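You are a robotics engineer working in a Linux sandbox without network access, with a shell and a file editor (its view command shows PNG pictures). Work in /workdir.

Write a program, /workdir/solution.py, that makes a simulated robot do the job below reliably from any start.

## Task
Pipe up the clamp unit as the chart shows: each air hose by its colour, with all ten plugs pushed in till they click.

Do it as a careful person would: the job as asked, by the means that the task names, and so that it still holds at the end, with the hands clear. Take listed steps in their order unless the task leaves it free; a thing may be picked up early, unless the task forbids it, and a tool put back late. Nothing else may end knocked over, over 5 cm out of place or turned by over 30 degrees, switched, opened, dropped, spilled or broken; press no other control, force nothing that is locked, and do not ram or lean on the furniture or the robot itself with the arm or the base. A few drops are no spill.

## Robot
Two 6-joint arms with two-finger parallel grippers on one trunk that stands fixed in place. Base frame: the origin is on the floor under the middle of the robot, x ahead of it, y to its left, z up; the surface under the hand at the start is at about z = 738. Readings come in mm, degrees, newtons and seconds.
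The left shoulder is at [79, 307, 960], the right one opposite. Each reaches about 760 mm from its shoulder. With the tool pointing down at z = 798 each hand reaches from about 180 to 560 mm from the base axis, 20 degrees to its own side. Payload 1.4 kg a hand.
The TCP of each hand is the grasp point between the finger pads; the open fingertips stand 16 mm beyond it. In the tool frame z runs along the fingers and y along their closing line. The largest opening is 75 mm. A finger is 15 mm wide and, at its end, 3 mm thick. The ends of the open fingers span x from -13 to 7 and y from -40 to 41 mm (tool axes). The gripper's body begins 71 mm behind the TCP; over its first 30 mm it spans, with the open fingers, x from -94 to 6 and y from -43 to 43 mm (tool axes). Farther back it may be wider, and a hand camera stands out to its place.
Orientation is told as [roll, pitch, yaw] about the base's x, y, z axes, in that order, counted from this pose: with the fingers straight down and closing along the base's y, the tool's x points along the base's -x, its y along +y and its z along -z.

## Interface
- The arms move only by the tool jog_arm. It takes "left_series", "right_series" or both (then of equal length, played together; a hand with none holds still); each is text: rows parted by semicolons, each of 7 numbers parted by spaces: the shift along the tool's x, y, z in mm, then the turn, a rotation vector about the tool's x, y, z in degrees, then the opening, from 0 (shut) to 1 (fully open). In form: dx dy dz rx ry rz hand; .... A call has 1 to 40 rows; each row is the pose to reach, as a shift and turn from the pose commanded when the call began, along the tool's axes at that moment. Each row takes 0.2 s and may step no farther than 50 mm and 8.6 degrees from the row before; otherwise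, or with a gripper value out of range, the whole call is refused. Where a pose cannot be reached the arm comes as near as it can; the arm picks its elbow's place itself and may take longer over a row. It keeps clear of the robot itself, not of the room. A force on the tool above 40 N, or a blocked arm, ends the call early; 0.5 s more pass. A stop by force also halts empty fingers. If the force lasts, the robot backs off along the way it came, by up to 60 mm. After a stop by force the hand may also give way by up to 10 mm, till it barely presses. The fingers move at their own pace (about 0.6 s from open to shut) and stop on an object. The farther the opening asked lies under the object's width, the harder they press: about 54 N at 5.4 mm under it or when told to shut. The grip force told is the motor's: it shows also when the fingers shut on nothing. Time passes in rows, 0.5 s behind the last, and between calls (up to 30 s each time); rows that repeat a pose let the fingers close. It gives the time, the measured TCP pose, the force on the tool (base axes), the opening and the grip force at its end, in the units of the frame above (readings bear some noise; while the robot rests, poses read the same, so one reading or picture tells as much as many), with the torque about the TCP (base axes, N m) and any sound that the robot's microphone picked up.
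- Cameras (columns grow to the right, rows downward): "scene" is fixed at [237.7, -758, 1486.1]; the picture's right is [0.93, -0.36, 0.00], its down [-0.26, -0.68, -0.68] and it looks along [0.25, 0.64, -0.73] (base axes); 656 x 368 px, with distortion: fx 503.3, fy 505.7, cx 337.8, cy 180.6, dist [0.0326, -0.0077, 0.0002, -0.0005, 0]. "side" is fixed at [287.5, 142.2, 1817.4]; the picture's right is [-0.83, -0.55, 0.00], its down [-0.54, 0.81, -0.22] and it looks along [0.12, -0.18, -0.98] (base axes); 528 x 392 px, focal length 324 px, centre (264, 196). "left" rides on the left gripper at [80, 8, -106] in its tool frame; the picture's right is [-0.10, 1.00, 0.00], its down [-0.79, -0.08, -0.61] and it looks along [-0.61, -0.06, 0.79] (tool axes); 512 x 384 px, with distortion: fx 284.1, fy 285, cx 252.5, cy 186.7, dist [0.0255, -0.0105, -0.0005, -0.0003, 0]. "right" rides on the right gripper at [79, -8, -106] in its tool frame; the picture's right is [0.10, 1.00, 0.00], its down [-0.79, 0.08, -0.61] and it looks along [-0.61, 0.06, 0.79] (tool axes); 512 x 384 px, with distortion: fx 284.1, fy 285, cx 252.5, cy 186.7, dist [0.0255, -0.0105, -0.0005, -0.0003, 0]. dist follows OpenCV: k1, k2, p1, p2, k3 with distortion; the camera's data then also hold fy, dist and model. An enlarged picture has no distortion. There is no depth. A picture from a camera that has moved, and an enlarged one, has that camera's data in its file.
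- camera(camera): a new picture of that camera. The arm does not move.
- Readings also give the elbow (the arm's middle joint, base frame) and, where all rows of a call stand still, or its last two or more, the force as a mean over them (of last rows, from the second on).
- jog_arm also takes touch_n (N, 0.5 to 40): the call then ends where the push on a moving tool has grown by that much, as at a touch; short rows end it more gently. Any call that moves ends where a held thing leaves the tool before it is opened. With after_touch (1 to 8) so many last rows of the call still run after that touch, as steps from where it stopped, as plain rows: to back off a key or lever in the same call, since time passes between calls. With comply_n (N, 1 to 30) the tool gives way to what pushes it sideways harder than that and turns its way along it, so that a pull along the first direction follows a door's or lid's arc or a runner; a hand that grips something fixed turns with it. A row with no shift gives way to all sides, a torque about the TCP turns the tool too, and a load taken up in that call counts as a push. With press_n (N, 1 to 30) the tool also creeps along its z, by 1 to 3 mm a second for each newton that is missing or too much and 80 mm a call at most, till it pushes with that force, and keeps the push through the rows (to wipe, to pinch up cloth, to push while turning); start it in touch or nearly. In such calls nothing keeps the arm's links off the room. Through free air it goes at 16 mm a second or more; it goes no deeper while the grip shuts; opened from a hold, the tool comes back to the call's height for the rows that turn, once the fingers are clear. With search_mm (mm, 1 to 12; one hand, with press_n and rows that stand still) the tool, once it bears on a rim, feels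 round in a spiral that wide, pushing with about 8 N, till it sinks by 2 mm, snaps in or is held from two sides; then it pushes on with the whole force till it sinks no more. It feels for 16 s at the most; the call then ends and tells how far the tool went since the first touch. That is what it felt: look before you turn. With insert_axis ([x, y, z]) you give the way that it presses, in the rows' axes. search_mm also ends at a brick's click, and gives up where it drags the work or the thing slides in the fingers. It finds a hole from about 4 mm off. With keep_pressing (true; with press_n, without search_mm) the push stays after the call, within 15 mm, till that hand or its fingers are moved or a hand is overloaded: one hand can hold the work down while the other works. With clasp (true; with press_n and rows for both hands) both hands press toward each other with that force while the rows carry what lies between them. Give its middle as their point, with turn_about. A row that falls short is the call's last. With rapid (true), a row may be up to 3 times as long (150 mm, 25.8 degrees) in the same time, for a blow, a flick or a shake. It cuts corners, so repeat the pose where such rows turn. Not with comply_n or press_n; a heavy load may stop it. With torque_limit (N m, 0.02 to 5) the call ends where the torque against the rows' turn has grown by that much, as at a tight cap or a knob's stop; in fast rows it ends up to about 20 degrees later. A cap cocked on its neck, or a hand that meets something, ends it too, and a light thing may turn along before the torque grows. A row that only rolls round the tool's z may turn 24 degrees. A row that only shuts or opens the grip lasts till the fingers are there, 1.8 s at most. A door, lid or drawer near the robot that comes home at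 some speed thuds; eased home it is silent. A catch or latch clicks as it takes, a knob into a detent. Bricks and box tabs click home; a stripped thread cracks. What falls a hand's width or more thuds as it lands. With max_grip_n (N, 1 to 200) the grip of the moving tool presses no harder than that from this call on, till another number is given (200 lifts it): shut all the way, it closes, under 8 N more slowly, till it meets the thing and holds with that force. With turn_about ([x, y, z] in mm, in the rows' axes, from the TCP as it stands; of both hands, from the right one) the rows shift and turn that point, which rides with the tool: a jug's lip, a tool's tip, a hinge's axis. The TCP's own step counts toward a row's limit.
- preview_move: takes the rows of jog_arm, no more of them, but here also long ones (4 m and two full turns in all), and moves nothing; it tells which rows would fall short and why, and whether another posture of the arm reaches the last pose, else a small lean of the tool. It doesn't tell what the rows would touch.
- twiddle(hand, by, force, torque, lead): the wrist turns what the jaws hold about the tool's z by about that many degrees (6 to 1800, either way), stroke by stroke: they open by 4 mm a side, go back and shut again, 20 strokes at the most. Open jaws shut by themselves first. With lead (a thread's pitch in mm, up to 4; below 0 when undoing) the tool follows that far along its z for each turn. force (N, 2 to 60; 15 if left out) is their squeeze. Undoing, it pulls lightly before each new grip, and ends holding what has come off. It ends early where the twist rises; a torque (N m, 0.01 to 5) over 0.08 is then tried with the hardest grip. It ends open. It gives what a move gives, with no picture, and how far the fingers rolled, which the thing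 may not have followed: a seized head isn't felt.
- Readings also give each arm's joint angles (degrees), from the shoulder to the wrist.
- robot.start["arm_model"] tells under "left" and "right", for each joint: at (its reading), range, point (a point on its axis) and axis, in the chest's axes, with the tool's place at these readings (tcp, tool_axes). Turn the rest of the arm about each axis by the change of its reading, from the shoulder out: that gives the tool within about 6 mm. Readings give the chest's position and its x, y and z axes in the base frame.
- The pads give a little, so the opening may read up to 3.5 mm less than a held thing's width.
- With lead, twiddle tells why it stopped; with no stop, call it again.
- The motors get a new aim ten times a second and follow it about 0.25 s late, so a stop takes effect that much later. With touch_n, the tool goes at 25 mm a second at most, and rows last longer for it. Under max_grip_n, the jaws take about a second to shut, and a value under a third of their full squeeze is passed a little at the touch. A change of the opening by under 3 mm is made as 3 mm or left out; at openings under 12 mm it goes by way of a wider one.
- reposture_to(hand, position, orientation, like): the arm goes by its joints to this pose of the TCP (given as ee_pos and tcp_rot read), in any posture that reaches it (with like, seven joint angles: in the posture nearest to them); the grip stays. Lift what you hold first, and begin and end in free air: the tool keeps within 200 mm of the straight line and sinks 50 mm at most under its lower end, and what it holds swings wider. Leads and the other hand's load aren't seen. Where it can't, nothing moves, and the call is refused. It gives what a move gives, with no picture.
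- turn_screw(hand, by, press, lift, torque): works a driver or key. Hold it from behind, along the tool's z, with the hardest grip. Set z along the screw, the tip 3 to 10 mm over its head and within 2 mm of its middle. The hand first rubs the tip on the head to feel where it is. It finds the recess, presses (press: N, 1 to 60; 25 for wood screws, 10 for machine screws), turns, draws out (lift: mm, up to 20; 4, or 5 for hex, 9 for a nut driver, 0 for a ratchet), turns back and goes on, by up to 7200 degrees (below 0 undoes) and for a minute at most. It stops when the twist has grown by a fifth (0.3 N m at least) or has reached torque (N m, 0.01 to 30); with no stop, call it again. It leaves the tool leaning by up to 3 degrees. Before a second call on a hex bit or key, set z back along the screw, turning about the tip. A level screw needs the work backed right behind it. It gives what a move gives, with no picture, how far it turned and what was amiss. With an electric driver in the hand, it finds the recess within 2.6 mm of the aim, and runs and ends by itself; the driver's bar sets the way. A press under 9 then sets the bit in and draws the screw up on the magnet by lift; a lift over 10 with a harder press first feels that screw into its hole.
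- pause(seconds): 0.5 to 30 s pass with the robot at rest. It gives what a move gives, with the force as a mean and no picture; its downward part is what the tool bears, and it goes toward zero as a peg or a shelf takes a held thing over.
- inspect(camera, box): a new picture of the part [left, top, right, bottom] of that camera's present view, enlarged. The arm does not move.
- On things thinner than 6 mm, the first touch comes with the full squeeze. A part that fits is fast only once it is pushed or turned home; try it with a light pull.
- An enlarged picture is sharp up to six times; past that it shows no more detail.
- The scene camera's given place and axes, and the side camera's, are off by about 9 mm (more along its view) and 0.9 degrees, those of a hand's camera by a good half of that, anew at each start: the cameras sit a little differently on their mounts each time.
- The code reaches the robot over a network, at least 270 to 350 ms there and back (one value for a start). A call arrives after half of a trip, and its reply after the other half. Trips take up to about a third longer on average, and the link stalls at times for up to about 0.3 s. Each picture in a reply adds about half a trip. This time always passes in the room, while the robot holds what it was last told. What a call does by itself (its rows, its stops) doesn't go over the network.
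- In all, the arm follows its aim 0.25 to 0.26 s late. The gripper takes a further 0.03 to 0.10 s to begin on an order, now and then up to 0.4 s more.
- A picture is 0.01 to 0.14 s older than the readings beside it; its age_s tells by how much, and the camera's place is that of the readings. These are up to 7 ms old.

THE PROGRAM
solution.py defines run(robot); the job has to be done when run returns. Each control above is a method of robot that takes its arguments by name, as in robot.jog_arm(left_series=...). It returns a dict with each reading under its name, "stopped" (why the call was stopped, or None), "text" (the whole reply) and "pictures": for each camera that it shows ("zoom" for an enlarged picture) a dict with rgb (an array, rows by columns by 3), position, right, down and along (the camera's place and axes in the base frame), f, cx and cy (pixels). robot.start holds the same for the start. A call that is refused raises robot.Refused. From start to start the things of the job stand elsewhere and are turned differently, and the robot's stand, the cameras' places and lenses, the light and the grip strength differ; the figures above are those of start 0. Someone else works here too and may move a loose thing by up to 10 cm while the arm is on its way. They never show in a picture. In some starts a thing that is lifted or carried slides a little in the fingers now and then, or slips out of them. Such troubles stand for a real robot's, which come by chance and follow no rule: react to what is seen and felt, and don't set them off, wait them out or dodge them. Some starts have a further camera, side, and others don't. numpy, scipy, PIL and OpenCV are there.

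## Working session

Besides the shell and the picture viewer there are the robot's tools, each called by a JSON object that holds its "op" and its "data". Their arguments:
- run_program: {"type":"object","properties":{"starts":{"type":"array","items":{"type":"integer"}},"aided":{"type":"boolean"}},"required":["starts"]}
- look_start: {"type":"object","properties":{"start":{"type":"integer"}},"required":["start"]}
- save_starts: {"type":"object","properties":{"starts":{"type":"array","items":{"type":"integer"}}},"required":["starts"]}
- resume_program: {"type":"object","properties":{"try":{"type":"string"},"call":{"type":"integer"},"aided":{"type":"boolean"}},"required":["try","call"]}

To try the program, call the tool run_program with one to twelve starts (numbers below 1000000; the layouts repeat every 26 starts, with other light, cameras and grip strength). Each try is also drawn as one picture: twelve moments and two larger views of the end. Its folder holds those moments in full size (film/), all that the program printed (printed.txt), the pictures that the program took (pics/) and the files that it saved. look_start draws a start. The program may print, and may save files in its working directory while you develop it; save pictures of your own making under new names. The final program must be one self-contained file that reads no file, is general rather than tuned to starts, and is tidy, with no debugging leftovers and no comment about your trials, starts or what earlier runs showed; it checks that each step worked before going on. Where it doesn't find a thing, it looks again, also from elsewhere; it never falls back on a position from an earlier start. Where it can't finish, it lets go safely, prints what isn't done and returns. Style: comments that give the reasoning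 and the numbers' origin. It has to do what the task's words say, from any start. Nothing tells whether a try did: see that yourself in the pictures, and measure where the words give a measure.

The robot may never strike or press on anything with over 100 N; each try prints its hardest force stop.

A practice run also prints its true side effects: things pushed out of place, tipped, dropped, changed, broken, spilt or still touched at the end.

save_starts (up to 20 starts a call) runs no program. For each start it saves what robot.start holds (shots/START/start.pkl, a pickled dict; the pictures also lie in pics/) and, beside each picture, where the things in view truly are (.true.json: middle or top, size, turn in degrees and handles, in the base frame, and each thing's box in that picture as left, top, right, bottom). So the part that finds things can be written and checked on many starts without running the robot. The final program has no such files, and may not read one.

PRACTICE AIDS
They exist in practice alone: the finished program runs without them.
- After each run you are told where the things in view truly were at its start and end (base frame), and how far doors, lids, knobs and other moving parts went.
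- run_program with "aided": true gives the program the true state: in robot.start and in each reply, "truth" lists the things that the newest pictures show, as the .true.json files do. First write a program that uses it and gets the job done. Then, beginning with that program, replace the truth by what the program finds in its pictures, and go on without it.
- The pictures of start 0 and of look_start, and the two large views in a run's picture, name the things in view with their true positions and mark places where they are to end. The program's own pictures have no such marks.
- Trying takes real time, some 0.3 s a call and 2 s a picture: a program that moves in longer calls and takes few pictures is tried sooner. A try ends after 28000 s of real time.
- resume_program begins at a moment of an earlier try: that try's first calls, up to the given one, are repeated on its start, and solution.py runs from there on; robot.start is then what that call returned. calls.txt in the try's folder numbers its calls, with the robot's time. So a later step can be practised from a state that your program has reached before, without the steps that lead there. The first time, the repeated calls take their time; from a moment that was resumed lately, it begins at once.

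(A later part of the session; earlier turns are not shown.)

```bash
cd /workdir; cat src/g_plan.py
```

```text
# ---------------------------------------------------------------------------
# Ways to take a plug and to set it into a port.
# ---------------------------------------------------------------------------
SLANTS = (50, 52, 55, 58, 62)       # between fingers and plug; at 58 the camera sees the plug square on
SKEWS = (0, 14, -14, 28, -28)   # with more, the hexagon would wedge between the pads by its corners
OPENING = 32.0                  # 7 mm to spare on each side of a plug
IMPOSSIBLE = 900.0              # a cost
GRIP_POINT = np.array([-3.0, 0, 11.5])              # where a plug's axis passes between the pads
FINGER_CORNERS = np.array([[-6, 0, 16.3], [7, 0, 16.3]])
GRIP_HEIGHT = 2.5               # on the plug; it keeps the fingertips 3.5 mm off the port when the plug is home
SPAN = 332.0                    # from plug to plug of a lying hose

# Slants and grip heights that serve to shift a hose, though not to set its plug in. A plug holds
# the first bit of its hose off the table, and a slanting hand sees the plug from farther along.
HOSE_PINCHES = ((90, 35), (105, 35), (75, 35), (120, 35), (60, 47), (52, 58))
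PLUG_PINCHES = ((90, 4), (105, 4), (75, 4), (64, 4))
BACK_PINCHES = ((-90, 4), (-108, 4), (-72, 4))      # with the hose on the camera's side


def ideal_hold(colour, slant, height=GRIP_HEIGHT):
    """A plug in the tool frame: across the fingers' ends, its nipple on the camera's side."""
    angle = np.radians(slant)
    axis = np.array([-np.sin(angle), 0, -np.cos(angle)])
    return Plug(colour, GRIP_POINT - height * axis, frame_round(axis, -UP))


def tool_for(held, p, axis, towards):
    """The tool pose that puts the held plug at p with this axis, the hand lying in the given direction."""
    R = frame_round(axis, towards) @ frame_round(held.axis, -UP).T
    return p - R @ held.p, R


def heading(degrees):
    return apply(about(2, np.radians(degrees)), [1.0, 0, 0])


SIDES = heading(np.arange(0, 360, 2.0))


def from_above(axes, roll):
    """Directions square to these axes, rolled about them out of the highest."""
    return apply(turn(np.c_[roll] * axes), frame_round(axes, UP)[..., 0])


def way_out(R):
    """The direction in which open fingers leave a plug: back and up, but not sideways."""
    return unit(UP - R[..., 2, 1:2] * R[..., 1] - R[..., 2])


def lies_flat(plug):
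    return abs(plug.axis[2]) < 0.15 and plug.p[2] < FLAT_RADIUS + 3


def grip_height(hold):
    return (GRIP_POINT - hold.p) @ hold.axis


def skew_cost(skew, axes):
    """Fingers that come askew turn the plug as they shut; a raised one then slips by up to 8 degrees of slant."""
    return (skew / 6) ** 2 + 2 * abs(skew) * (axes[..., 2] > 0.2)


def berth(hold):
    """How far round the plug the hand has to keep from the way that a begun hose takes to its other port.

    Nearer, the hose bends into the slot between the fingers and is drawn taut over the hand's body.
    Their back edges have a slant of 47 degrees; each degree more lets the hose clear them by three more."""
    return np.interp(angle_between(hold.axis, -UP), (50, 62), (88, 52))


def winding(obstacles, hold, now, then):
    """A cost for going from one pose to another, each given by the plug's place and axis and the hand's side.

    A hand that crosses the way of a begun hose winds it round itself. Nor can it go round by the side
    that faces away from the shoulder: the wrist does not roll so far."""
    if not obstacles.anchor:                        # half a turn makes a hose that is begun afresh lean the other way
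        return 80 * (now[1][..., 2] > 0.9) * (1 + np.sum(now[2] * then[2], -1))
    anchor = port_top(obstacles.anchor)
    middle = hold.axis[0] * (anchor - obstacles.arm.model.shoulder())
    hand, later = (bearing(apply(turn(unit(np.cross(axes, UP)) * angle_between(axes, UP)[..., None]), sides), middle)
                   for _, axes, sides in (now, then))
    swing = bearing(anchor - then[0], anchor - now[0])                  # near half a turn it might go either way round
    angle = (hand - bearing(anchor - now[0], middle)) % 360 + later - hand - swing
    short = berth(hold) - np.minimum(angle, 360 - angle)
    return 1.5 * np.maximum(0, short) ** 2 + np.maximum(0, short + 25) ** 2 / 25 + np.maximum(0, abs(swing) - 110) ** 2 / 10


def onward(obstacles, hold, costs, port, places, axes, sides):
    """The cost of going on from each of these grasps. With a port to go to, costs holds one for each of the SIDES."""
    if port is None:
        return costs
    now = [each[..., None, :] for each in (places, axes, sides)]
    return (costs + winding(obstacles, hold, now, (port_top(port), UP, SIDES))).min(-1)


class Reach:
    """The open hand set round each of many plugs, or round one from many sides. A skew adds to the arm's reach."""

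    def __init__(self, obstacles, hold, places, axes, sides, skew):
        radius = CORNER_RADIUS if grip_height(hold) < NECK else HOSE_RADIUS
        self.opening = OPENING + 1.5 * (radius - CORNER_RADIUS) + 0.4 * abs(skew)
        R = tool_for(hold, places, apply(turn(skew * sides), axes), sides)[1]
        spots = places + grip_height(hold) * axes
        p = spots - R @ GRIP_POINT
        # A hand that leans sideways meets the table with its lower finger. That finger then
        # comes up to 4 mm nearer to the plug; beyond this the hand has to stop short.
        corners = np.vstack([FINGER_CORNERS + [0, side * (self.opening / 2 + 2.5), 0] for side in (-1, 1)])
        sunk, lean = np.maximum(0, 0.7 - p[:, 2] - (R[:, 2] @ corners.T).min(1)), R[:, 2, 1]
        aside = np.clip(sunk * lean / (lean ** 2 + 0.01), -4, 4)
        self.short = (sunk - aside * lean) / np.maximum(sides[:, 2], 0.1)
        p += aside[:, None] * R[..., 1] + self.short[:, None] * sides
        p[self.short > 3.5] = np.nan
        self.spots, self.grounded = apply(np.swapaxes(R, 1, 2), spots - p), sunk > 0
        self.q, self.above = (obstacles.arm.model.joints(p + back * way_out(R), R) for back in (0, 40))
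        self.cost = obstacles.unease(self.q, self.opening) + skew_cost(skew, axes) + aside ** 2 / 2 + 10 * self.short ** 2
        good = self.cost < IMPOSSIBLE
        between = np.array([(x, y, z) for x, z in ((4, 14), (-5, 14), (-16, 6), (-30, -6))
                            for y in np.linspace(-0.5, 0.5, 8) * self.opening])
        caught = ball_distance(p[good, None] + between @ np.swapaxes(R[good], 1, 2), obstacles.strangers)
        self.cost[good] += 0.5 * obstacles.unease(self.above[good], self.opening) + 30 * np.clip(2 - caught.min(1), 0, 6)
        self.cost[~good] = np.inf


class Grasp:
    """The best way for one arm to take a loose plug, in one of the given holds, each with its own cost."""

    def __init__(self, obstacles, plug, holds, port=None, near=None):
        self.arm, self.plug, self.holds, self.port, self.cost = obstacles.arm, plug, holds, port, np.inf
        self.colour, self.place = plug.colour, np.r_[plug.p[:2], FLAT_RADIUS] if lies_flat(plug) else plug.p
        self.axis = axis = unit(plug.axis * [1, 1, 0]) if lies_flat(plug) else plug.axis
        roll = np.arange(0, 360, 5.0)
        sides = heading(roll) @ frame_round(axis, plug.R[:, 0]).T
        side_costs = (obstacles.bad_luck(self.place, sides) + 10 * (1 - sides[:, 2])
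                      + 3 * np.sin(np.radians(6 * roll)) ** 2)          # the pads meet flats or corners squarely
        holds = [(hold, side_costs + onward(obstacles, hold, costs, port, self.place, axis, sides))
                 for hold, costs in holds]
        for skew, (hold, costs) in itertools.product(SKEWS, holds):
            if costs.min() + skew_cost(skew, axis) > min(self.cost, IMPOSSIBLE):
                continue
            reach = Reach(obstacles, hold, self.place, axis, sides, skew)
            cost = reach.cost + costs
            if near is not None:
                cost += 0.3 * np.nan_to_num(abs(reach.q - near).max(1))
            k = cost.argmin()
            if cost[k] < self.cost:
                self.cost, self.side, self.hold, self.opening = cost[k], sides[k], hold, reach.opening
                self.q, self.above, self.spot, self.grounded = reach.q[k], reach.above[k], reach.spots[k], reach.grounded[k]


def lanes(obstacles):
    """Places and axes for a plug whose hose is laid down afresh, with a cost for lying near other things."""
    if obstacles.anchor:
        foot, outward = port_top(obstacles.anchor) * [1, 1, 0], heading(np.arange(-110, 111, 5.0))
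        places, axes = foot + LANDING * outward + LANDED_HEIGHT * UP, unit(UP - outward)
        line = np.concatenate([np.linspace(places + TIP * axes, places - TIP * axes, 4, axis=1),
                               np.linspace(30 * outward, 130 * outward, 20, axis=1) + foot + 152 * UP], 1)
        keep = (abs(places[:, 1]) < 330) & ((places[:, 0] > UNIT_EDGE) | (abs(foot[1]) > 90) & (foot[0] == 0))
    else:
        x, y, angle, end = grid(range(140, 320, 12), range(-310, 430, 24), range(-30, 31, 10), (-90, 90))
        places, axes = np.c_[x, y, np.full(len(x), FLAT_RADIUS)], heading(angle + end)
        line = np.linspace(places + TIP * axes, places + (SPAN - TIP) * axes, 26, axis=1)
        keep = np.all(abs((places + SPAN * axes)[:, :2] - [228, 55]) < [92, 366], 1)    # between unit and chart
    costs = (np.clip(22 - ball_distance(line[keep], obstacles.strangers), 0, 22) ** 2).sum(1) / 40
    # To get beside the unit, the hanging end has to pass over it, and it might catch in an arch.
    return places[keep], axes[keep], costs + (places[keep, 0] < UNIT_EDGE) * (80 + len(obstacles.arches))


def rolls_for(axes, most):
    """How far the hand may be rolled about plugs with these axes. A raised one can be held from the side."""
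    most = 120 if axes[0, 2] > 0.1 else most
    return np.linspace(-most, most, 2 * int(np.ceil(most / 15)) + 1)


def ease_of_taking(obstacles, holds, port, places, axes, costs):
    """Adds to each lane's cost that of taking the plug from there. Lanes that cannot be among the best are left out."""
    lane, roll = grid(range(len(costs)), rolls_for(axes, 10))
    totals, lane = np.full(len(costs), np.inf), lane.astype(int)
    places, axes = places[lane], axes[lane]
    sides = from_above(axes, roll)
    holds = holds if obstacles.anchor else holds[3:]            # a flatter hand would all but touch the table
    hold, later = min(((hold, onward(obstacles, hold, each, port, places, axes, sides)) for hold, each in holds),
                      key=lambda option: np.minimum(option[1], IMPOSSIBLE).mean())
    costs = costs[lane] + later + obstacles.bad_luck(places, sides)
    for skew in SKEWS:
        rows = costs + skew_cost(skew, axes[0]) < np.minimum(totals[lane], min(totals.min() + 60, IMPOSSIBLE))
        if rows.any():
            reach = Reach(obstacles, hold, places[rows], axes[rows], sides[rows], skew)
            # The plug will lie some 10 mm off, so the elbow should keep some reach in store.
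            stretch = np.maximum(0, 55 - np.nan_to_num(reach.q[:, 2])) ** 2 / 20
            np.minimum.at(totals, lane[rows], costs[rows] + reach.cost + stretch)
    return totals


def laying(obstacles, grasp, hold, places, axes, costs):
    """Cost and posture of the best way to lay a plug, which this grasp has taken, at one of these places."""
    options = []
    for roll in rolls_for(axes, 42):
        sides = from_above(axes, roll)
        q = obstacles.arm.model.joints(*tool_for(hold, places + (4 + min(abs(roll), 40) / 8) * UP, axes, sides))
        cost = (costs + obstacles.without_own().unease(q, OPENING) / 2 + obstacles.bad_luck(places, sides)
                + winding(obstacles, hold, (grasp.place, grasp.axis, grasp.side), (places, axes, sides))
                + min(abs(roll), 40) / 5 + np.nan_to_num(abs(q - grasp.q)[:, 5]) / 20)
        options.append((cost.min(), q[cost.argmin()]))
    return min(options, key=lambda option: option[0])


def pinching(obstacles, plug, pinches):
    """The best of these pinches for taking a hose at this plug."""
    return Grasp(obstacles, plug, [(ideal_hold(plug.colour, slant, height), abs(abs(slant) - 90) / 3 + max(0, height - 35))
                                   for slant, height in pinches])


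class Shift:
    """The best way for one arm to take a hose at this plug by one of the pinches, and to lay it in one of the lanes."""

    def __init__(self, obstacles, plug, pinches, targets):
        self.arm, self.colour, self.targets = obstacles.arm, plug.colour, targets
        self.grasp = pinching(obstacles, plug, pinches)
        self.cost = self.grasp.cost
        if self.cost < IMPOSSIBLE:
            self.cost += laying(obstacles, self.grasp, self.grasp.hold, *targets)[0]


class Rake:
    """The best way for one arm to draw a far hose nearer, with its shut fingertips set down behind it."""

    def __init__(self, obstacles, colour, curve, other_curves):
        self.arm, self.colour, self.cost = obstacles.arm, colour, np.inf
        for k, share in itertools.product(range(2, len(curve) - 2, 3), (1, 0.55)):
            across = unit(np.cross(UP, curve[k + 2] - curve[k - 2]))
            way = unit(-np.sign(across[0]) * across - [1, 0, 0])
            start = curve[k] * [1, 1, 0] - 16 * way
            length = share * min((start[0] - 165) / -way[0], 220)       # nearer, the ports would be in the hand's way
            if length < 40 or curve[k, 2] > 25:
                continue
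            steps = np.arange(0, length, 4)
            met = steps[ball_distance(start + np.outer(steps, way), as_balls(other_curves, 0)) < 12]
            if len(met) and met[0] > 70:                                # stop short of the next hose if that helps
                length, met = met[0] - 25, []
            stroke = start + np.outer(np.linspace(0, length, 8), way)
            q = self.postures(obstacles, np.vstack([start + 35 * UP + 10 * way, stroke, stroke[-1] + 45 * UP]))
            room = 0 if q is None else obstacles.gaps(q, 0.0)[2].min()
            if room < 15:                                               # the camera would hook into an arch
                continue
            cost = (obstacles.unease(q, 0.0).mean() / 2 + (k - len(curve) // 2) ** 2 / 8 + 150 * (len(met) > 0)
                    + 1500 / length + max(0, 40 - room) ** 2 / 5 + obstacles.bad_luck(start, way))
            if cost < self.cost:
                self.cost, self.place, self.side, self.q = cost, start, way, q

    def postures(self, obstacles, places):
        """For each place of the fingertips the steepest hand that reaches it, its flat side towards the hose."""
        model = self.arm.model
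        out = unit((places - model.shoulder()) * [1, 1, 0])[:, None]
        pitch = np.radians(np.arange(0, 58, 0.25))[:, None]
        options = []
        for flip in (1, -1):
            R = frame_round(np.sin(pitch) * out - np.cos(pitch) * UP, flip * np.cross(UP, out))
            q = model.joints(places[:, None] + 4.4 * UP - 13 * R[..., 2], R)
            merit = np.where(in_range(q, 4), np.minimum(q[..., 2], 45) - 10 * pitch[:, 0], -np.inf)
            if np.isfinite(merit.max(1)).all():
                options.append(q[np.arange(len(q)), merit.argmax(1)])
        return min(options, key=lambda q: obstacles.unease(q, 0.0).sum(), default=None)


class Restart:
    """Giving up a begun hose whose free end is not to be had: its plug will be pulled out and set in afresh."""

    def __init__(self, colour):
        self.colour, self.cost = colour, 0


def push_lead(arm, q, point, force):
    """How far the command has to lead the joints for this point of the tool to push with this force."""
    return levers(arm.sign, q, point) @ (arm.model.axes @ force) / 1000 / STIFFNESS


def bear_down(arm, q, held, force, askance=0.0):
    """The lead that pushes the held plug down, and by the share askance away from the robot.

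    The command then lies far beyond the hand, and the robot has to accept that pose, too: so its room is told."""
    lead = push_lead(arm, q, held.at(COLLAR), force * (askance * arm.model.axes[0] - UP))
    lead += arm.lead(np.clip(lead, -1, 1))
    return lead, np.min([self_clearance(arm, q + share * lead, 17.0) for share in (0.4, 0.7, 1)], 0)


def overreach(arm, q, command):
    """Over 1 where the robot, after half a second, takes the arm for blocked: at 195 mm or 27 degrees of lead."""
    shift = forward(arm.sign, command)[0] - forward(arm.sign, q)[0]
    return np.maximum(norm(shift) / 195, abs(command - q).max(-1) / 27)


def setting(obstacles, held, port):
    """The cost of setting this plug into the port with the hand on each of the SIDES."""
    arm = obstacles.arm
    p, R = tool_for(held, seated_plug(held.colour, port).p, UP, SIDES)
    q = arm.model.joints(p, R)
    cost = obstacles.unease(q, OPENING) + 0.3 * obstacles.unease(arm.model.joints(p + 40 * UP, R), OPENING)
    valid = cost < IMPOSSIBLE
    q = q[valid]
    lead, room = bear_down(arm, q, held, 28)        # a plug takes up to 25 N
    cost[valid] += (100 * np.maximum(0, 6 - bear_down(arm, q, held, 28, 0.2)[1]) + 2 * np.maximum(0, 10 - room)
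                    + 100 * np.maximum(0, overreach(arm, q, q + lead) - 1) ** 2)
    return np.where(cost < IMPOSSIBLE, cost + obstacles.bad_luck(port_top(port), SIDES), np.inf)


def hanging_end(axes):
    """From a held plug with this axis to the tip of the one that hangs from it, as a weighted elastic rod bends."""
    return 110 * unit(axes * [1, 1, 0]) - (200 + 1.07 * angle_between(axes, UP))[..., None] * UP


def over_port(arm, held, port, side):
    return arm.model.joints(*tool_for(held, seated_plug(held.colour, port).p + 45 * UP, UP, side))


def leaning(obstacles, held, spot, outward, later):
    """A posture, not far from the later one, in which the hose leans outward and would hang down to about this spot."""
    rng = np.random.default_rng(0)
    # What is tried: the plug's tilt, the way that it leans, the hand's roll about it, and a miss of the spot.
    lowest, highest = (15, -360, -105, -300, -300, -300), (90, 360, 105, 300, 300, 300)
    trials = rng.uniform(lowest, highest, (30000, 6))
    trials[:, 3:] *= rng.uniform(0, 0.6, (len(trials), 1))
    for scatter in (12, 5, 0):
        tilt, way, roll, miss = *trials.T[:3], trials[:, 3:]
        axes = turn(tilt[:, None] * heading(way + 90)) @ UP
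        q = obstacles.arm.model.joints(*tool_for(held, spot + miss - hanging_end(axes), axes, from_above(axes, roll)))
        cost = ((angle_between(heading(way), outward) / 12) ** 2 + norm(miss) / 2 + 0.3 * abs(q - later).max(1)
                + np.maximum(0, min(0, UNIT_EDGE - spot[0]) - miss[:, 0]) + np.maximum(0, 40 - tilt))
        best = np.argsort(np.where(in_range(q, 5), cost, np.inf))[:1000]
        cost = np.nan_to_num(cost[best]) + obstacles.unease(q[best], OPENING)
        best = best[np.argsort(cost)[:20]]
        trials = np.clip(np.tile(trials[best], (200, 1)) + scatter * rng.normal(size=(4000, 6)), lowest, highest)
    return q[best[0]] if cost.min() < IMPOSSIBLE else later
```

```bash
cd /workdir; cat src/a_head.py src/b_kin.py src/e_arm.py
```

```text
"""Pipe up the clamp unit: five air hoses, ten push-in plugs.

Each arm first calibrates its joints and its hand camera against the labels and
port holes of the unit. All further work is done in the unit's own frame. A plug
is taken from the side, so that the hand camera sees its nipple in profile; it is
measured in the fingers, set into its port by eye and pushed until it snaps in.

Lengths are in mm, angles in degrees and forces in N, unless a comment says otherwise.
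"""
import collections
import contextlib
import copy
import functools
import itertools

import cv2
import numpy as np
from scipy.linalg import block_diag
from scipy.optimize import least_squares
from scipy.spatial.transform import Rotation

# ---------------------------------------------------------------------------
# The unit. Its frame has the origin on the table under port P, x away from the
# robot, y to the left and z up. The sizes were measured by photogrammetry.
# ---------------------------------------------------------------------------
PORTS = {"1": (0, 92), "2": (0, 46), "P": (0, 0), "3": (0, -46), "4": (0, -92),
         "CLAMP A": (75, 235), "CLAMP B": (75, 135), "OUT": (87, 35),
         "FEED A": (75, -135), "FEED B": (75, -235)}
PORT_TOP, BLOCK_TOP, PLATE_TOP = 38.3, 25.1, 4.1
UNIT_EDGE = 135.0               # the x beyond which a plug is well clear of the unit
KNOB = (82, -36, 35.6)

# What the chart says, the port of the back row first.
CHART = {"black": ("OUT", "P"), "red": ("CLAMP B", "2"), "blue": ("CLAMP A", "1"),
         "yellow": ("FEED A", "3"), "green": ("FEED B", "4")}

# White labels: centre, then half the size along x and y.
LABELS = ([((-27, y, BLOCK_TOP), (8.5, 8)) for y in (92, 46, 0, -46, -92)]
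          + [((52.5, y, BLOCK_TOP), (8.5, 8)) for y in (235, 135, -135, -235)]
          + [((64.5, 35, BLOCK_TOP), (8.5, 15))]
          + [((17, y, PLATE_TOP), (10, 35)) for y in (195, -195)])
HOLE_RADIUS = 4.3
MARKS = np.array([centre for centre, _ in LABELS] + [(*place, PORT_TOP) for place in PORTS.values()])

UP = np.array([0.0, 0.0, 1.0])


def port_top(name):
    return np.array([*PORTS[name], PORT_TOP])


# ---------------------------------------------------------------------------
# Small geometry. Everything takes stacks of vectors or matrices as well.
# ---------------------------------------------------------------------------
def norm(v):
    return np.linalg.norm(v, axis=-1)


def unit(v):
    v = np.asarray(v, float)
    return v / np.maximum(norm(v), 1e-9)[..., None]


def apply(R, v):
    return np.einsum("...ij,...j->...i", R, v)


def turn(vector):
    """Rotation matrix of a rotation vector in degrees."""
    vector = np.asarray(vector, float)
    flat = Rotation.from_rotvec(vector.reshape(-1, 3), degrees=True).as_matrix()
    return flat.reshape(vector.shape + (3,))


def turn_vector(R):
    return Rotation.from_matrix(R).as_rotvec(degrees=True)


def about(axis, angle):
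    """Rotation matrix about the coordinate axis 0, 1 or 2; the angle is in radians."""
    c, s = np.cos(angle), np.sin(angle)
    i, j = (axis + 1) % 3, (axis + 2) % 3
    R = np.zeros(np.shape(angle) + (3, 3))
    R[..., axis, axis] = 1
    R[..., i, i], R[..., i, j], R[..., j, i], R[..., j, j] = c, -s, s, c
    return R


def angle_between(a, b):
    return np.degrees(np.arccos(np.clip(np.sum(unit(a) * unit(b), -1), -1, 1)))


def bearing(directions, reference):
    """The angle from the reference to each direction as seen from above, between -180 and 180."""
    return np.degrees(np.arctan2(np.cross(reference, directions)[..., 2], (reference * directions)[..., :2].sum(-1)))


def grid(*axes):
    """All combinations of the given values, one flat array for each axis."""
    return [a.ravel().astype(float) for a in np.meshgrid(*axes, indexing="ij")]


# ---------------------------------------------------------------------------
# Kinematics in the base frame. The lengths and ranges are those of arm_model.
# ---------------------------------------------------------------------------
BASE_AXIS = np.array([60.0, -300.0, 960.2])        # right arm; the left one is its mirror image
SHOULDER, UPPER_ARM, FOREARM, WRIST = 20.0, 264.0, np.array([-60.0, 0, 245.0]), 74.2
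HAND = np.array([44.0, 0, 166.1])
JOINT_LOW = np.array([-148, -88, 24, -88, 2, -118.0])      # but for the elbow, which is straight at 14
JOINT_HIGH = np.array([173, 118, 175, 88, 178, 118.0])
TOOL_DOWN = np.diag([-1.0, 1.0, -1.0])              # the tool's axes at roll = pitch = yaw = 0


def forward(sign, q):
    """TCP, tool axes, and a point on and the direction of each joint's axis.

    sign is 1 for the right arm and -1 for the left one."""
    a = np.moveaxis(np.radians(q), -1, 0)
    R1 = about(2, sign * a[0])
    R2, R3, R4 = (R1 @ about(1, angle) for angle in np.cumsum(a[1:4], 0))
    R5 = R4 @ about(0, sign * (a[4] - np.pi / 2))
    R6 = R5 @ about(2, sign * a[5])
    base = np.broadcast_to(BASE_AXIS * [1, sign, 1], R1.shape[:-1])
    shoulder = base + SHOULDER * R1[..., 0]
    elbow = shoulder + UPPER_ARM * R2[..., 2]
    wrist = elbow + R3 @ FOREARM
    knuckle = wrist + WRIST * R4[..., 2]
    points = np.stack([base, shoulder, elbow, wrist, knuckle, knuckle], -2)
    axes = np.stack([sign * R1[..., 2], R1[..., 1], R1[..., 1], R1[..., 1],
                     sign * R5[..., 0], sign * R6[..., 2]], -2)
    return knuckle + R6 @ HAND, R6, points, axes


def inverse(sign, p, R):
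    """Joint angles with the elbow up; not a number where the pose is out of reach."""
    w = p - R @ HAND - BASE_AXIS * [1, sign, 1]
    azimuth = np.arctan2(w[..., 1], w[..., 0])
    M = about(2, -azimuth) @ R
    pitch = np.arctan2(M[..., 0, 2], M[..., 2, 2]) % (2 * np.pi)
    swing = -np.arcsin(np.clip(M[..., 1, 2], -1, 1))
    N = about(0, -swing) @ about(1, -pitch) @ M
    roll = np.arctan2(N[..., 1, 0], N[..., 0, 0])
    out = np.hypot(w[..., 0], w[..., 1]) - SHOULDER - WRIST * np.sin(pitch)
    high = w[..., 2] - WRIST * np.cos(pitch)
    fore, crook = norm(FOREARM), np.arctan2(-FOREARM[0], FOREARM[2])
    cosine = (out ** 2 + high ** 2 - UPPER_ARM ** 2 - fore ** 2) / (2 * UPPER_ARM * fore)
    bend = np.arccos(np.where(abs(cosine) <= 1, cosine, np.nan))
    lift = np.arctan2(out, high) - np.arctan2(fore * np.sin(bend), UPPER_ARM + fore * np.cos(bend))
    return np.degrees(np.stack([sign * azimuth, lift, bend + crook, pitch - lift - bend - crook,
                                sign * swing + np.pi / 2, sign * roll], -1))


def levers(sign, q, point):
    """How a point of the tool moves with each joint, in mm per radian (6 x 3)."""
    p, R, points, axes = forward(sign, q)
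    return np.cross(axes, (p + R @ point)[..., None, :] - points)


def gravity_torque(sign, q):
    """Torque of the arm's own weight at each joint in N m, from rough link masses in kg."""
    _, R, points, axes = forward(sign, q)
    shoulder, elbow, wrist, knuckle = (points[..., i, :] for i in range(1, 5))
    links = [(1.5, (shoulder + elbow) / 2), (1.0, (elbow + wrist) / 2), (0.5, knuckle),
             (0.4, knuckle + 35 * R[..., 2]), (0.7, knuckle + R @ np.array([12.0, 0, 95]))]
    torque = np.zeros(np.shape(q))
    for link, (mass, centre) in enumerate(links, 2):
        moment = np.cross(centre[..., None, :] - points, -9.81e-3 * mass * UP)
        torque[..., :link] += np.sum(moment * axes, -1)[..., :link]
    return torque


# ---------------------------------------------------------------------------
# An arm: its calibration and its motion.
# ---------------------------------------------------------------------------
class Trouble(Exception):
    """A step did not work out; the caller looks again and tries another way."""


class Caught(Trouble):
    """The hand is held fast or has run into something: it had better let go than try again."""


class Calibration:
    """Ties an arm's joint readings and its camera to the unit's frame.

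    The spreads and the droop below come from one common fit to many such calibrations."""

    # What is fitted, each with its spread: the unit's place and turn, the joints' zeros,
    # and the camera's shift and turn on its mount.
    SPREAD = np.r_[300, 300, 15, 0.3, 0.25, 60, 0.01, 0.2, 0.25, 2.2, 1.4, 1.8, 4.5, 4.5, 4.5, 0.3, 0.4, 0.1]
    MIDDLE, LEAN = np.array([350.0, 0, 738]), turn([0, 1, 0])      # the table, as the readings have it
    DROOP_PER_TORQUE = np.array([0, 0.035, 0.025, 0.05, 0.25, 0])
    SLACK = np.array([0, 0.32, 0.06, 0.29, 0.08, 0])               # taken up by the arm's weight
    PLAY = np.array([0.19, 0.09, 0.12, 0.28, 0.3, 0.21])           # left to chance at each stop

    def __init__(self, sign, camera_place, camera_axes):
        self.sign, self.nominal = sign, (camera_place, camera_axes)
        self.sightings = []
        self.use(np.zeros(len(self.SPREAD)))

    def use(self, x):
        self.x = x
        self.origin, self.axes = self.MIDDLE + x[:3], self.LEAN @ turn([*x[3:5], 0]) @ turn(x[5] * UP)
        self.camera_place = self.nominal[0] + x[12:15]
        self.camera_axes = turn(x[15:18]) @ self.nominal[1]

    def place_unit(self, in_base, in_unit):
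        """Set the unit's place roughly from one view that is posed in both frames."""
        axes = in_base.R @ in_unit.R.T
        sight = axes @ -in_unit.p
        origin = in_base.p + sight * (self.MIDDLE[2] - in_base.p[2]) / sight[2]
        self.use(np.r_[origin - self.MIDDLE, 0, 0, np.degrees(np.arctan2(axes[1, 0], axes[0, 0])), self.x[6:]])

    def joint_error(self, q):
        torque = gravity_torque(self.sign, q)
        return self.x[6:12] + self.DROOP_PER_TORQUE * torque + self.SLACK * np.tanh(torque / 0.2)

    def to_unit(self, points):
        return (points - self.origin) @ self.axes

    def shoulder(self):
        return self.to_unit(BASE_AXIS * [1, self.sign, 1])

    def tool(self, q):
        p, R, _, _ = forward(self.sign, q + self.joint_error(q))
        return self.to_unit(p), self.axes.T @ R

    def camera(self, q):
        p, R = self.tool(q)
        return p + R @ self.camera_place, R @ self.camera_axes

    def joints(self, p, R):
        """The readings at which the tool truly has this pose."""
        q = inverse(self.sign, p @ self.axes.T + self.origin, self.axes @ R)
        return q - self.joint_error(q - self.x[6:12])

    def add(self, q, view, points, pixels):
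        """Take in that these points of the unit were seen at these pixels, and fit anew."""
        # A mark is found to 0.15 pixels; the play of the joints moves all marks of a view together.
        nudged = np.array([view.moved(*self.camera(q + nudge)).project(points).ravel()
                           for nudge in [np.zeros(6), *np.diag(self.PLAY)]])
        play = nudged[1:] - nudged[0]
        weight = np.linalg.inv(np.linalg.cholesky(0.15 ** 2 * np.eye(pixels.size) + play.T @ play))
        self.sightings.append((q, view, points, pixels, weight))
        self.fit()
        errors = [norm(miss).mean() for miss in self.misses()]
        if len(errors) > 4 and max(errors) > 8:     # play accounts for 4 pixels at most: the marks were mixed up
            del self.sightings[int(np.argmax(errors))]
            self.fit()

    def misses(self):
        cameras = self.camera(np.array([sighting[0] for sighting in self.sightings]))
        return [view.moved(p, R).project(marks) - seen
                for (_, view, marks, seen, _), p, R in zip(self.sightings, *cameras)]

    def fit(self):
        def residual(x):
            self.use(x)
            weighted = [sighting[-1] @ miss.ravel() for sighting, miss in zip(self.sightings, self.misses())]
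            return np.concatenate([*weighted, x / self.SPREAD])

        x = least_squares(residual, self.x, x_scale=self.SPREAD, max_nfev=10).x
        self.use(least_squares(residual, x, x_scale=self.SPREAD, loss="soft_l1", f_scale=2.5, max_nfev=15).x)


# Measured on the arms: a joint's torque in N m for each degree that the command leads it, the
# leads at which friction lets it turn backwards and forwards, and how exactly it then stops.
STIFFNESS = np.radians([80, 80, 80, 10, 10, 10])
LEADS = np.array([[-0.3, -1.65, -1.1, -0.95, -0.8, -0.7], [0.3, 1.2, 0.65, 1.05, 0.95, 0.7]])
SCATTER = np.array([0.1, 0.2, 0.25, 0.2, 0.15, 0.15])
RUN_UP = 0.8                                        # a joint that breaks loose jumps by about half of this
FULL_OPENING = 75.0


class Arm:
    """Drives one arm by joint angles and keeps track of the pose last commanded."""

    def __init__(self, robot, side, sounds):
        self.robot, self.side, self.sounds = robot, side, sounds
        self.sign = 1 if side == "right" else -1
        self.read(robot.start)
        self.camera = Camera(robot, side)
        p, R = forward(self.sign, self.q)[:2]
        self.model = Calibration(self.sign, (self.camera.p - p) @ R, R.T @ self.camera.R)
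        self.opening = min(self.width, FULL_OPENING)
        self.leads = LEADS.copy()
        self.resync()

    def read(self, reply):
        # The third joint angle is a dummy. The others are rounded, which the TCP's place makes up for.
        told = np.delete(np.array(reply[self.side + "_joint angles"], float), 2)
        rest = reply[self.side + "_ee_pos"] - forward(self.sign, told)[0]
        self.q = told + np.degrees(rest @ np.linalg.pinv(levers(self.sign, told, np.zeros(3)), 0.1))
        self.width = reply[self.side + "_grip_width"]
        self.force = np.array(reply[self.side + "_wrist_force"], float)
        self.sounds.update(sound for sound in ("snap", "pop") if sound in str(reply.get("heard")))

    def resync(self):
        """Rows count from the commanded pose, which is never told: so command the present one."""
        self.command = self.q.copy()
        p, R = forward(self.sign, self.command)[:2]
        angles = Rotation.from_matrix(R @ TOOL_DOWN).as_euler("xyz", degrees=True)
        try:
            self.read(self.robot.reposture_to(hand=self.side, position=p.tolist(), orientation=angles.tolist(),
                                              like=np.insert(self.command, 2, 0).tolist()))
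        except self.robot.Refused:
            pass                                    # then the measured pose is the best guess

    def pose(self):
        return self.model.tool(self.q)

    def series(self, commands):
        p0, R0 = forward(self.sign, self.command)[:2]
        p, R = forward(self.sign, np.array(commands))[:2]
        rows = np.c_[(p - p0) @ R0, turn_vector(R0.T @ R), np.full(len(p), self.opening / FULL_OPENING)]
        return {self.side + "_series": "; ".join(" ".join("%.3f" % value for value in row) for row in rows)}

    def play(self, commands, **options):
        """Send one row for each set of joint angles. False if the robot cut them short."""
        for first in range(0, len(commands), 40):
            part = commands[first:first + 40]
            try:
                reply = self.robot.jog_arm(**self.series(part), **options)
            except self.robot.Refused:
                return False
            self.read(reply)
            self.command = part[-1]
            if reply["stopped"] or "out of reach" in reply["text"]:
                self.resync()
                return False
        return True

    def spaced(self, waypoints, pace=1.0):
        """Rows through the waypoints, each within the 50 mm and 8.6 degrees that a row may take."""
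        rows, last = [], self.command
        for q in waypoints:
            p, R = forward(self.sign, np.linspace(last, q, 11))[:2]
            steps = max(norm(np.diff(p, axis=0)).max() / 45,
                        norm(turn_vector(R[1:] @ R[:-1].transpose(0, 2, 1))).max() / 8)
            rows += list(np.linspace(last, q, int(10 * steps / pace) + 2)[1:])
            last = q
        return rows

    def lead(self, way=0.0):
        """The leads that turn the joints this way (-1 or 1), or leave them to their friction (0)."""
        return self.leads.mean(0) + way * (self.leads[1] - self.leads[0]) / 2

    def move(self, waypoints, pace=1.0):
        """Go through joint waypoints, and wait three rows for the joints to come to rest."""
        commands, last = [], self.q
        for q in waypoints:
            lead = self.lead(0.9 * np.clip((q - last) / 0.3, -1, 1))
            commands += [last + 0.05 * (q - last) + lead, q + lead]
            last = q
        return self.play(self.spaced(commands, pace) + 3 * commands[-1:])

    def creep(self, turns, free=True):
        """Turn some joints by a little. One that has less than RUN_UP to go first backs off upwards."""
        downwards = np.where(levers(self.sign, self.q, np.zeros(3))[:, 2] > 1, -1, 1)
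        short = (abs(turns) < RUN_UP) & (turns != 0)
        way = np.where(short, downwards, np.sign(turns))
        goal = self.q + turns
        start = np.where(short, goal - way * RUN_UP, self.q)
        back = 2 * [start + self.lead(-way * short)]
        forth = list(np.linspace(start, goal, 4) + self.lead(way))
        if self.play(self.spaced(back + forth) + 3 * forth[-1:]) and free:
            self.leads += 0.4 * np.clip(goal - self.q, -0.5, 0.5) * [way < 0, way > 0]
            self.leads = np.clip(self.leads, LEADS - 0.6, LEADS + 0.6)

    def sweeps(self, point):
        """For a degree of each joint: the shift of this point of the tool, then its turn, in the unit's frame."""
        axes = forward(self.sign, self.q)[3]
        return np.c_[np.radians(levers(self.sign, self.q, point)) @ self.model.axes, axes @ self.model.axes]

    def steer(self, point, change, gauges):
        """Shift and turn the tool about a point of it, using those few joints that will leave the least error.

        Each row of gauges is a direction of change divided by the error that can be borne in it."""
        effect, wanted = self.sweeps(point) @ gauges.T, gauges @ change
        options = []
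        for used in itertools.product((0, 1), repeat=6):
            part = effect * np.c_[list(used)]
            turns = np.linalg.solve(part @ part.T + 0.01 * np.eye(6), part @ wanted) * used
            error = np.sum((turns @ part - wanted) ** 2) + np.sum((SCATTER[:, None] * part) ** 2) + 0.01 * turns @ turns
            options.append((error, turns))
        self.creep(min(options[1:], key=lambda option: option[0])[1])

    def grip(self, opening, lead=0.0, **options):
        self.opening = opening
        return self.play(self.spaced(5 * [self.q + lead + self.lead(np.clip(4 * lead, -1, 1))]), **options)

    def photo(self, target=None, span=None):
        self.camera.p, self.camera.R = self.model.camera(self.q)
        return self.camera.photo(target, span)
```

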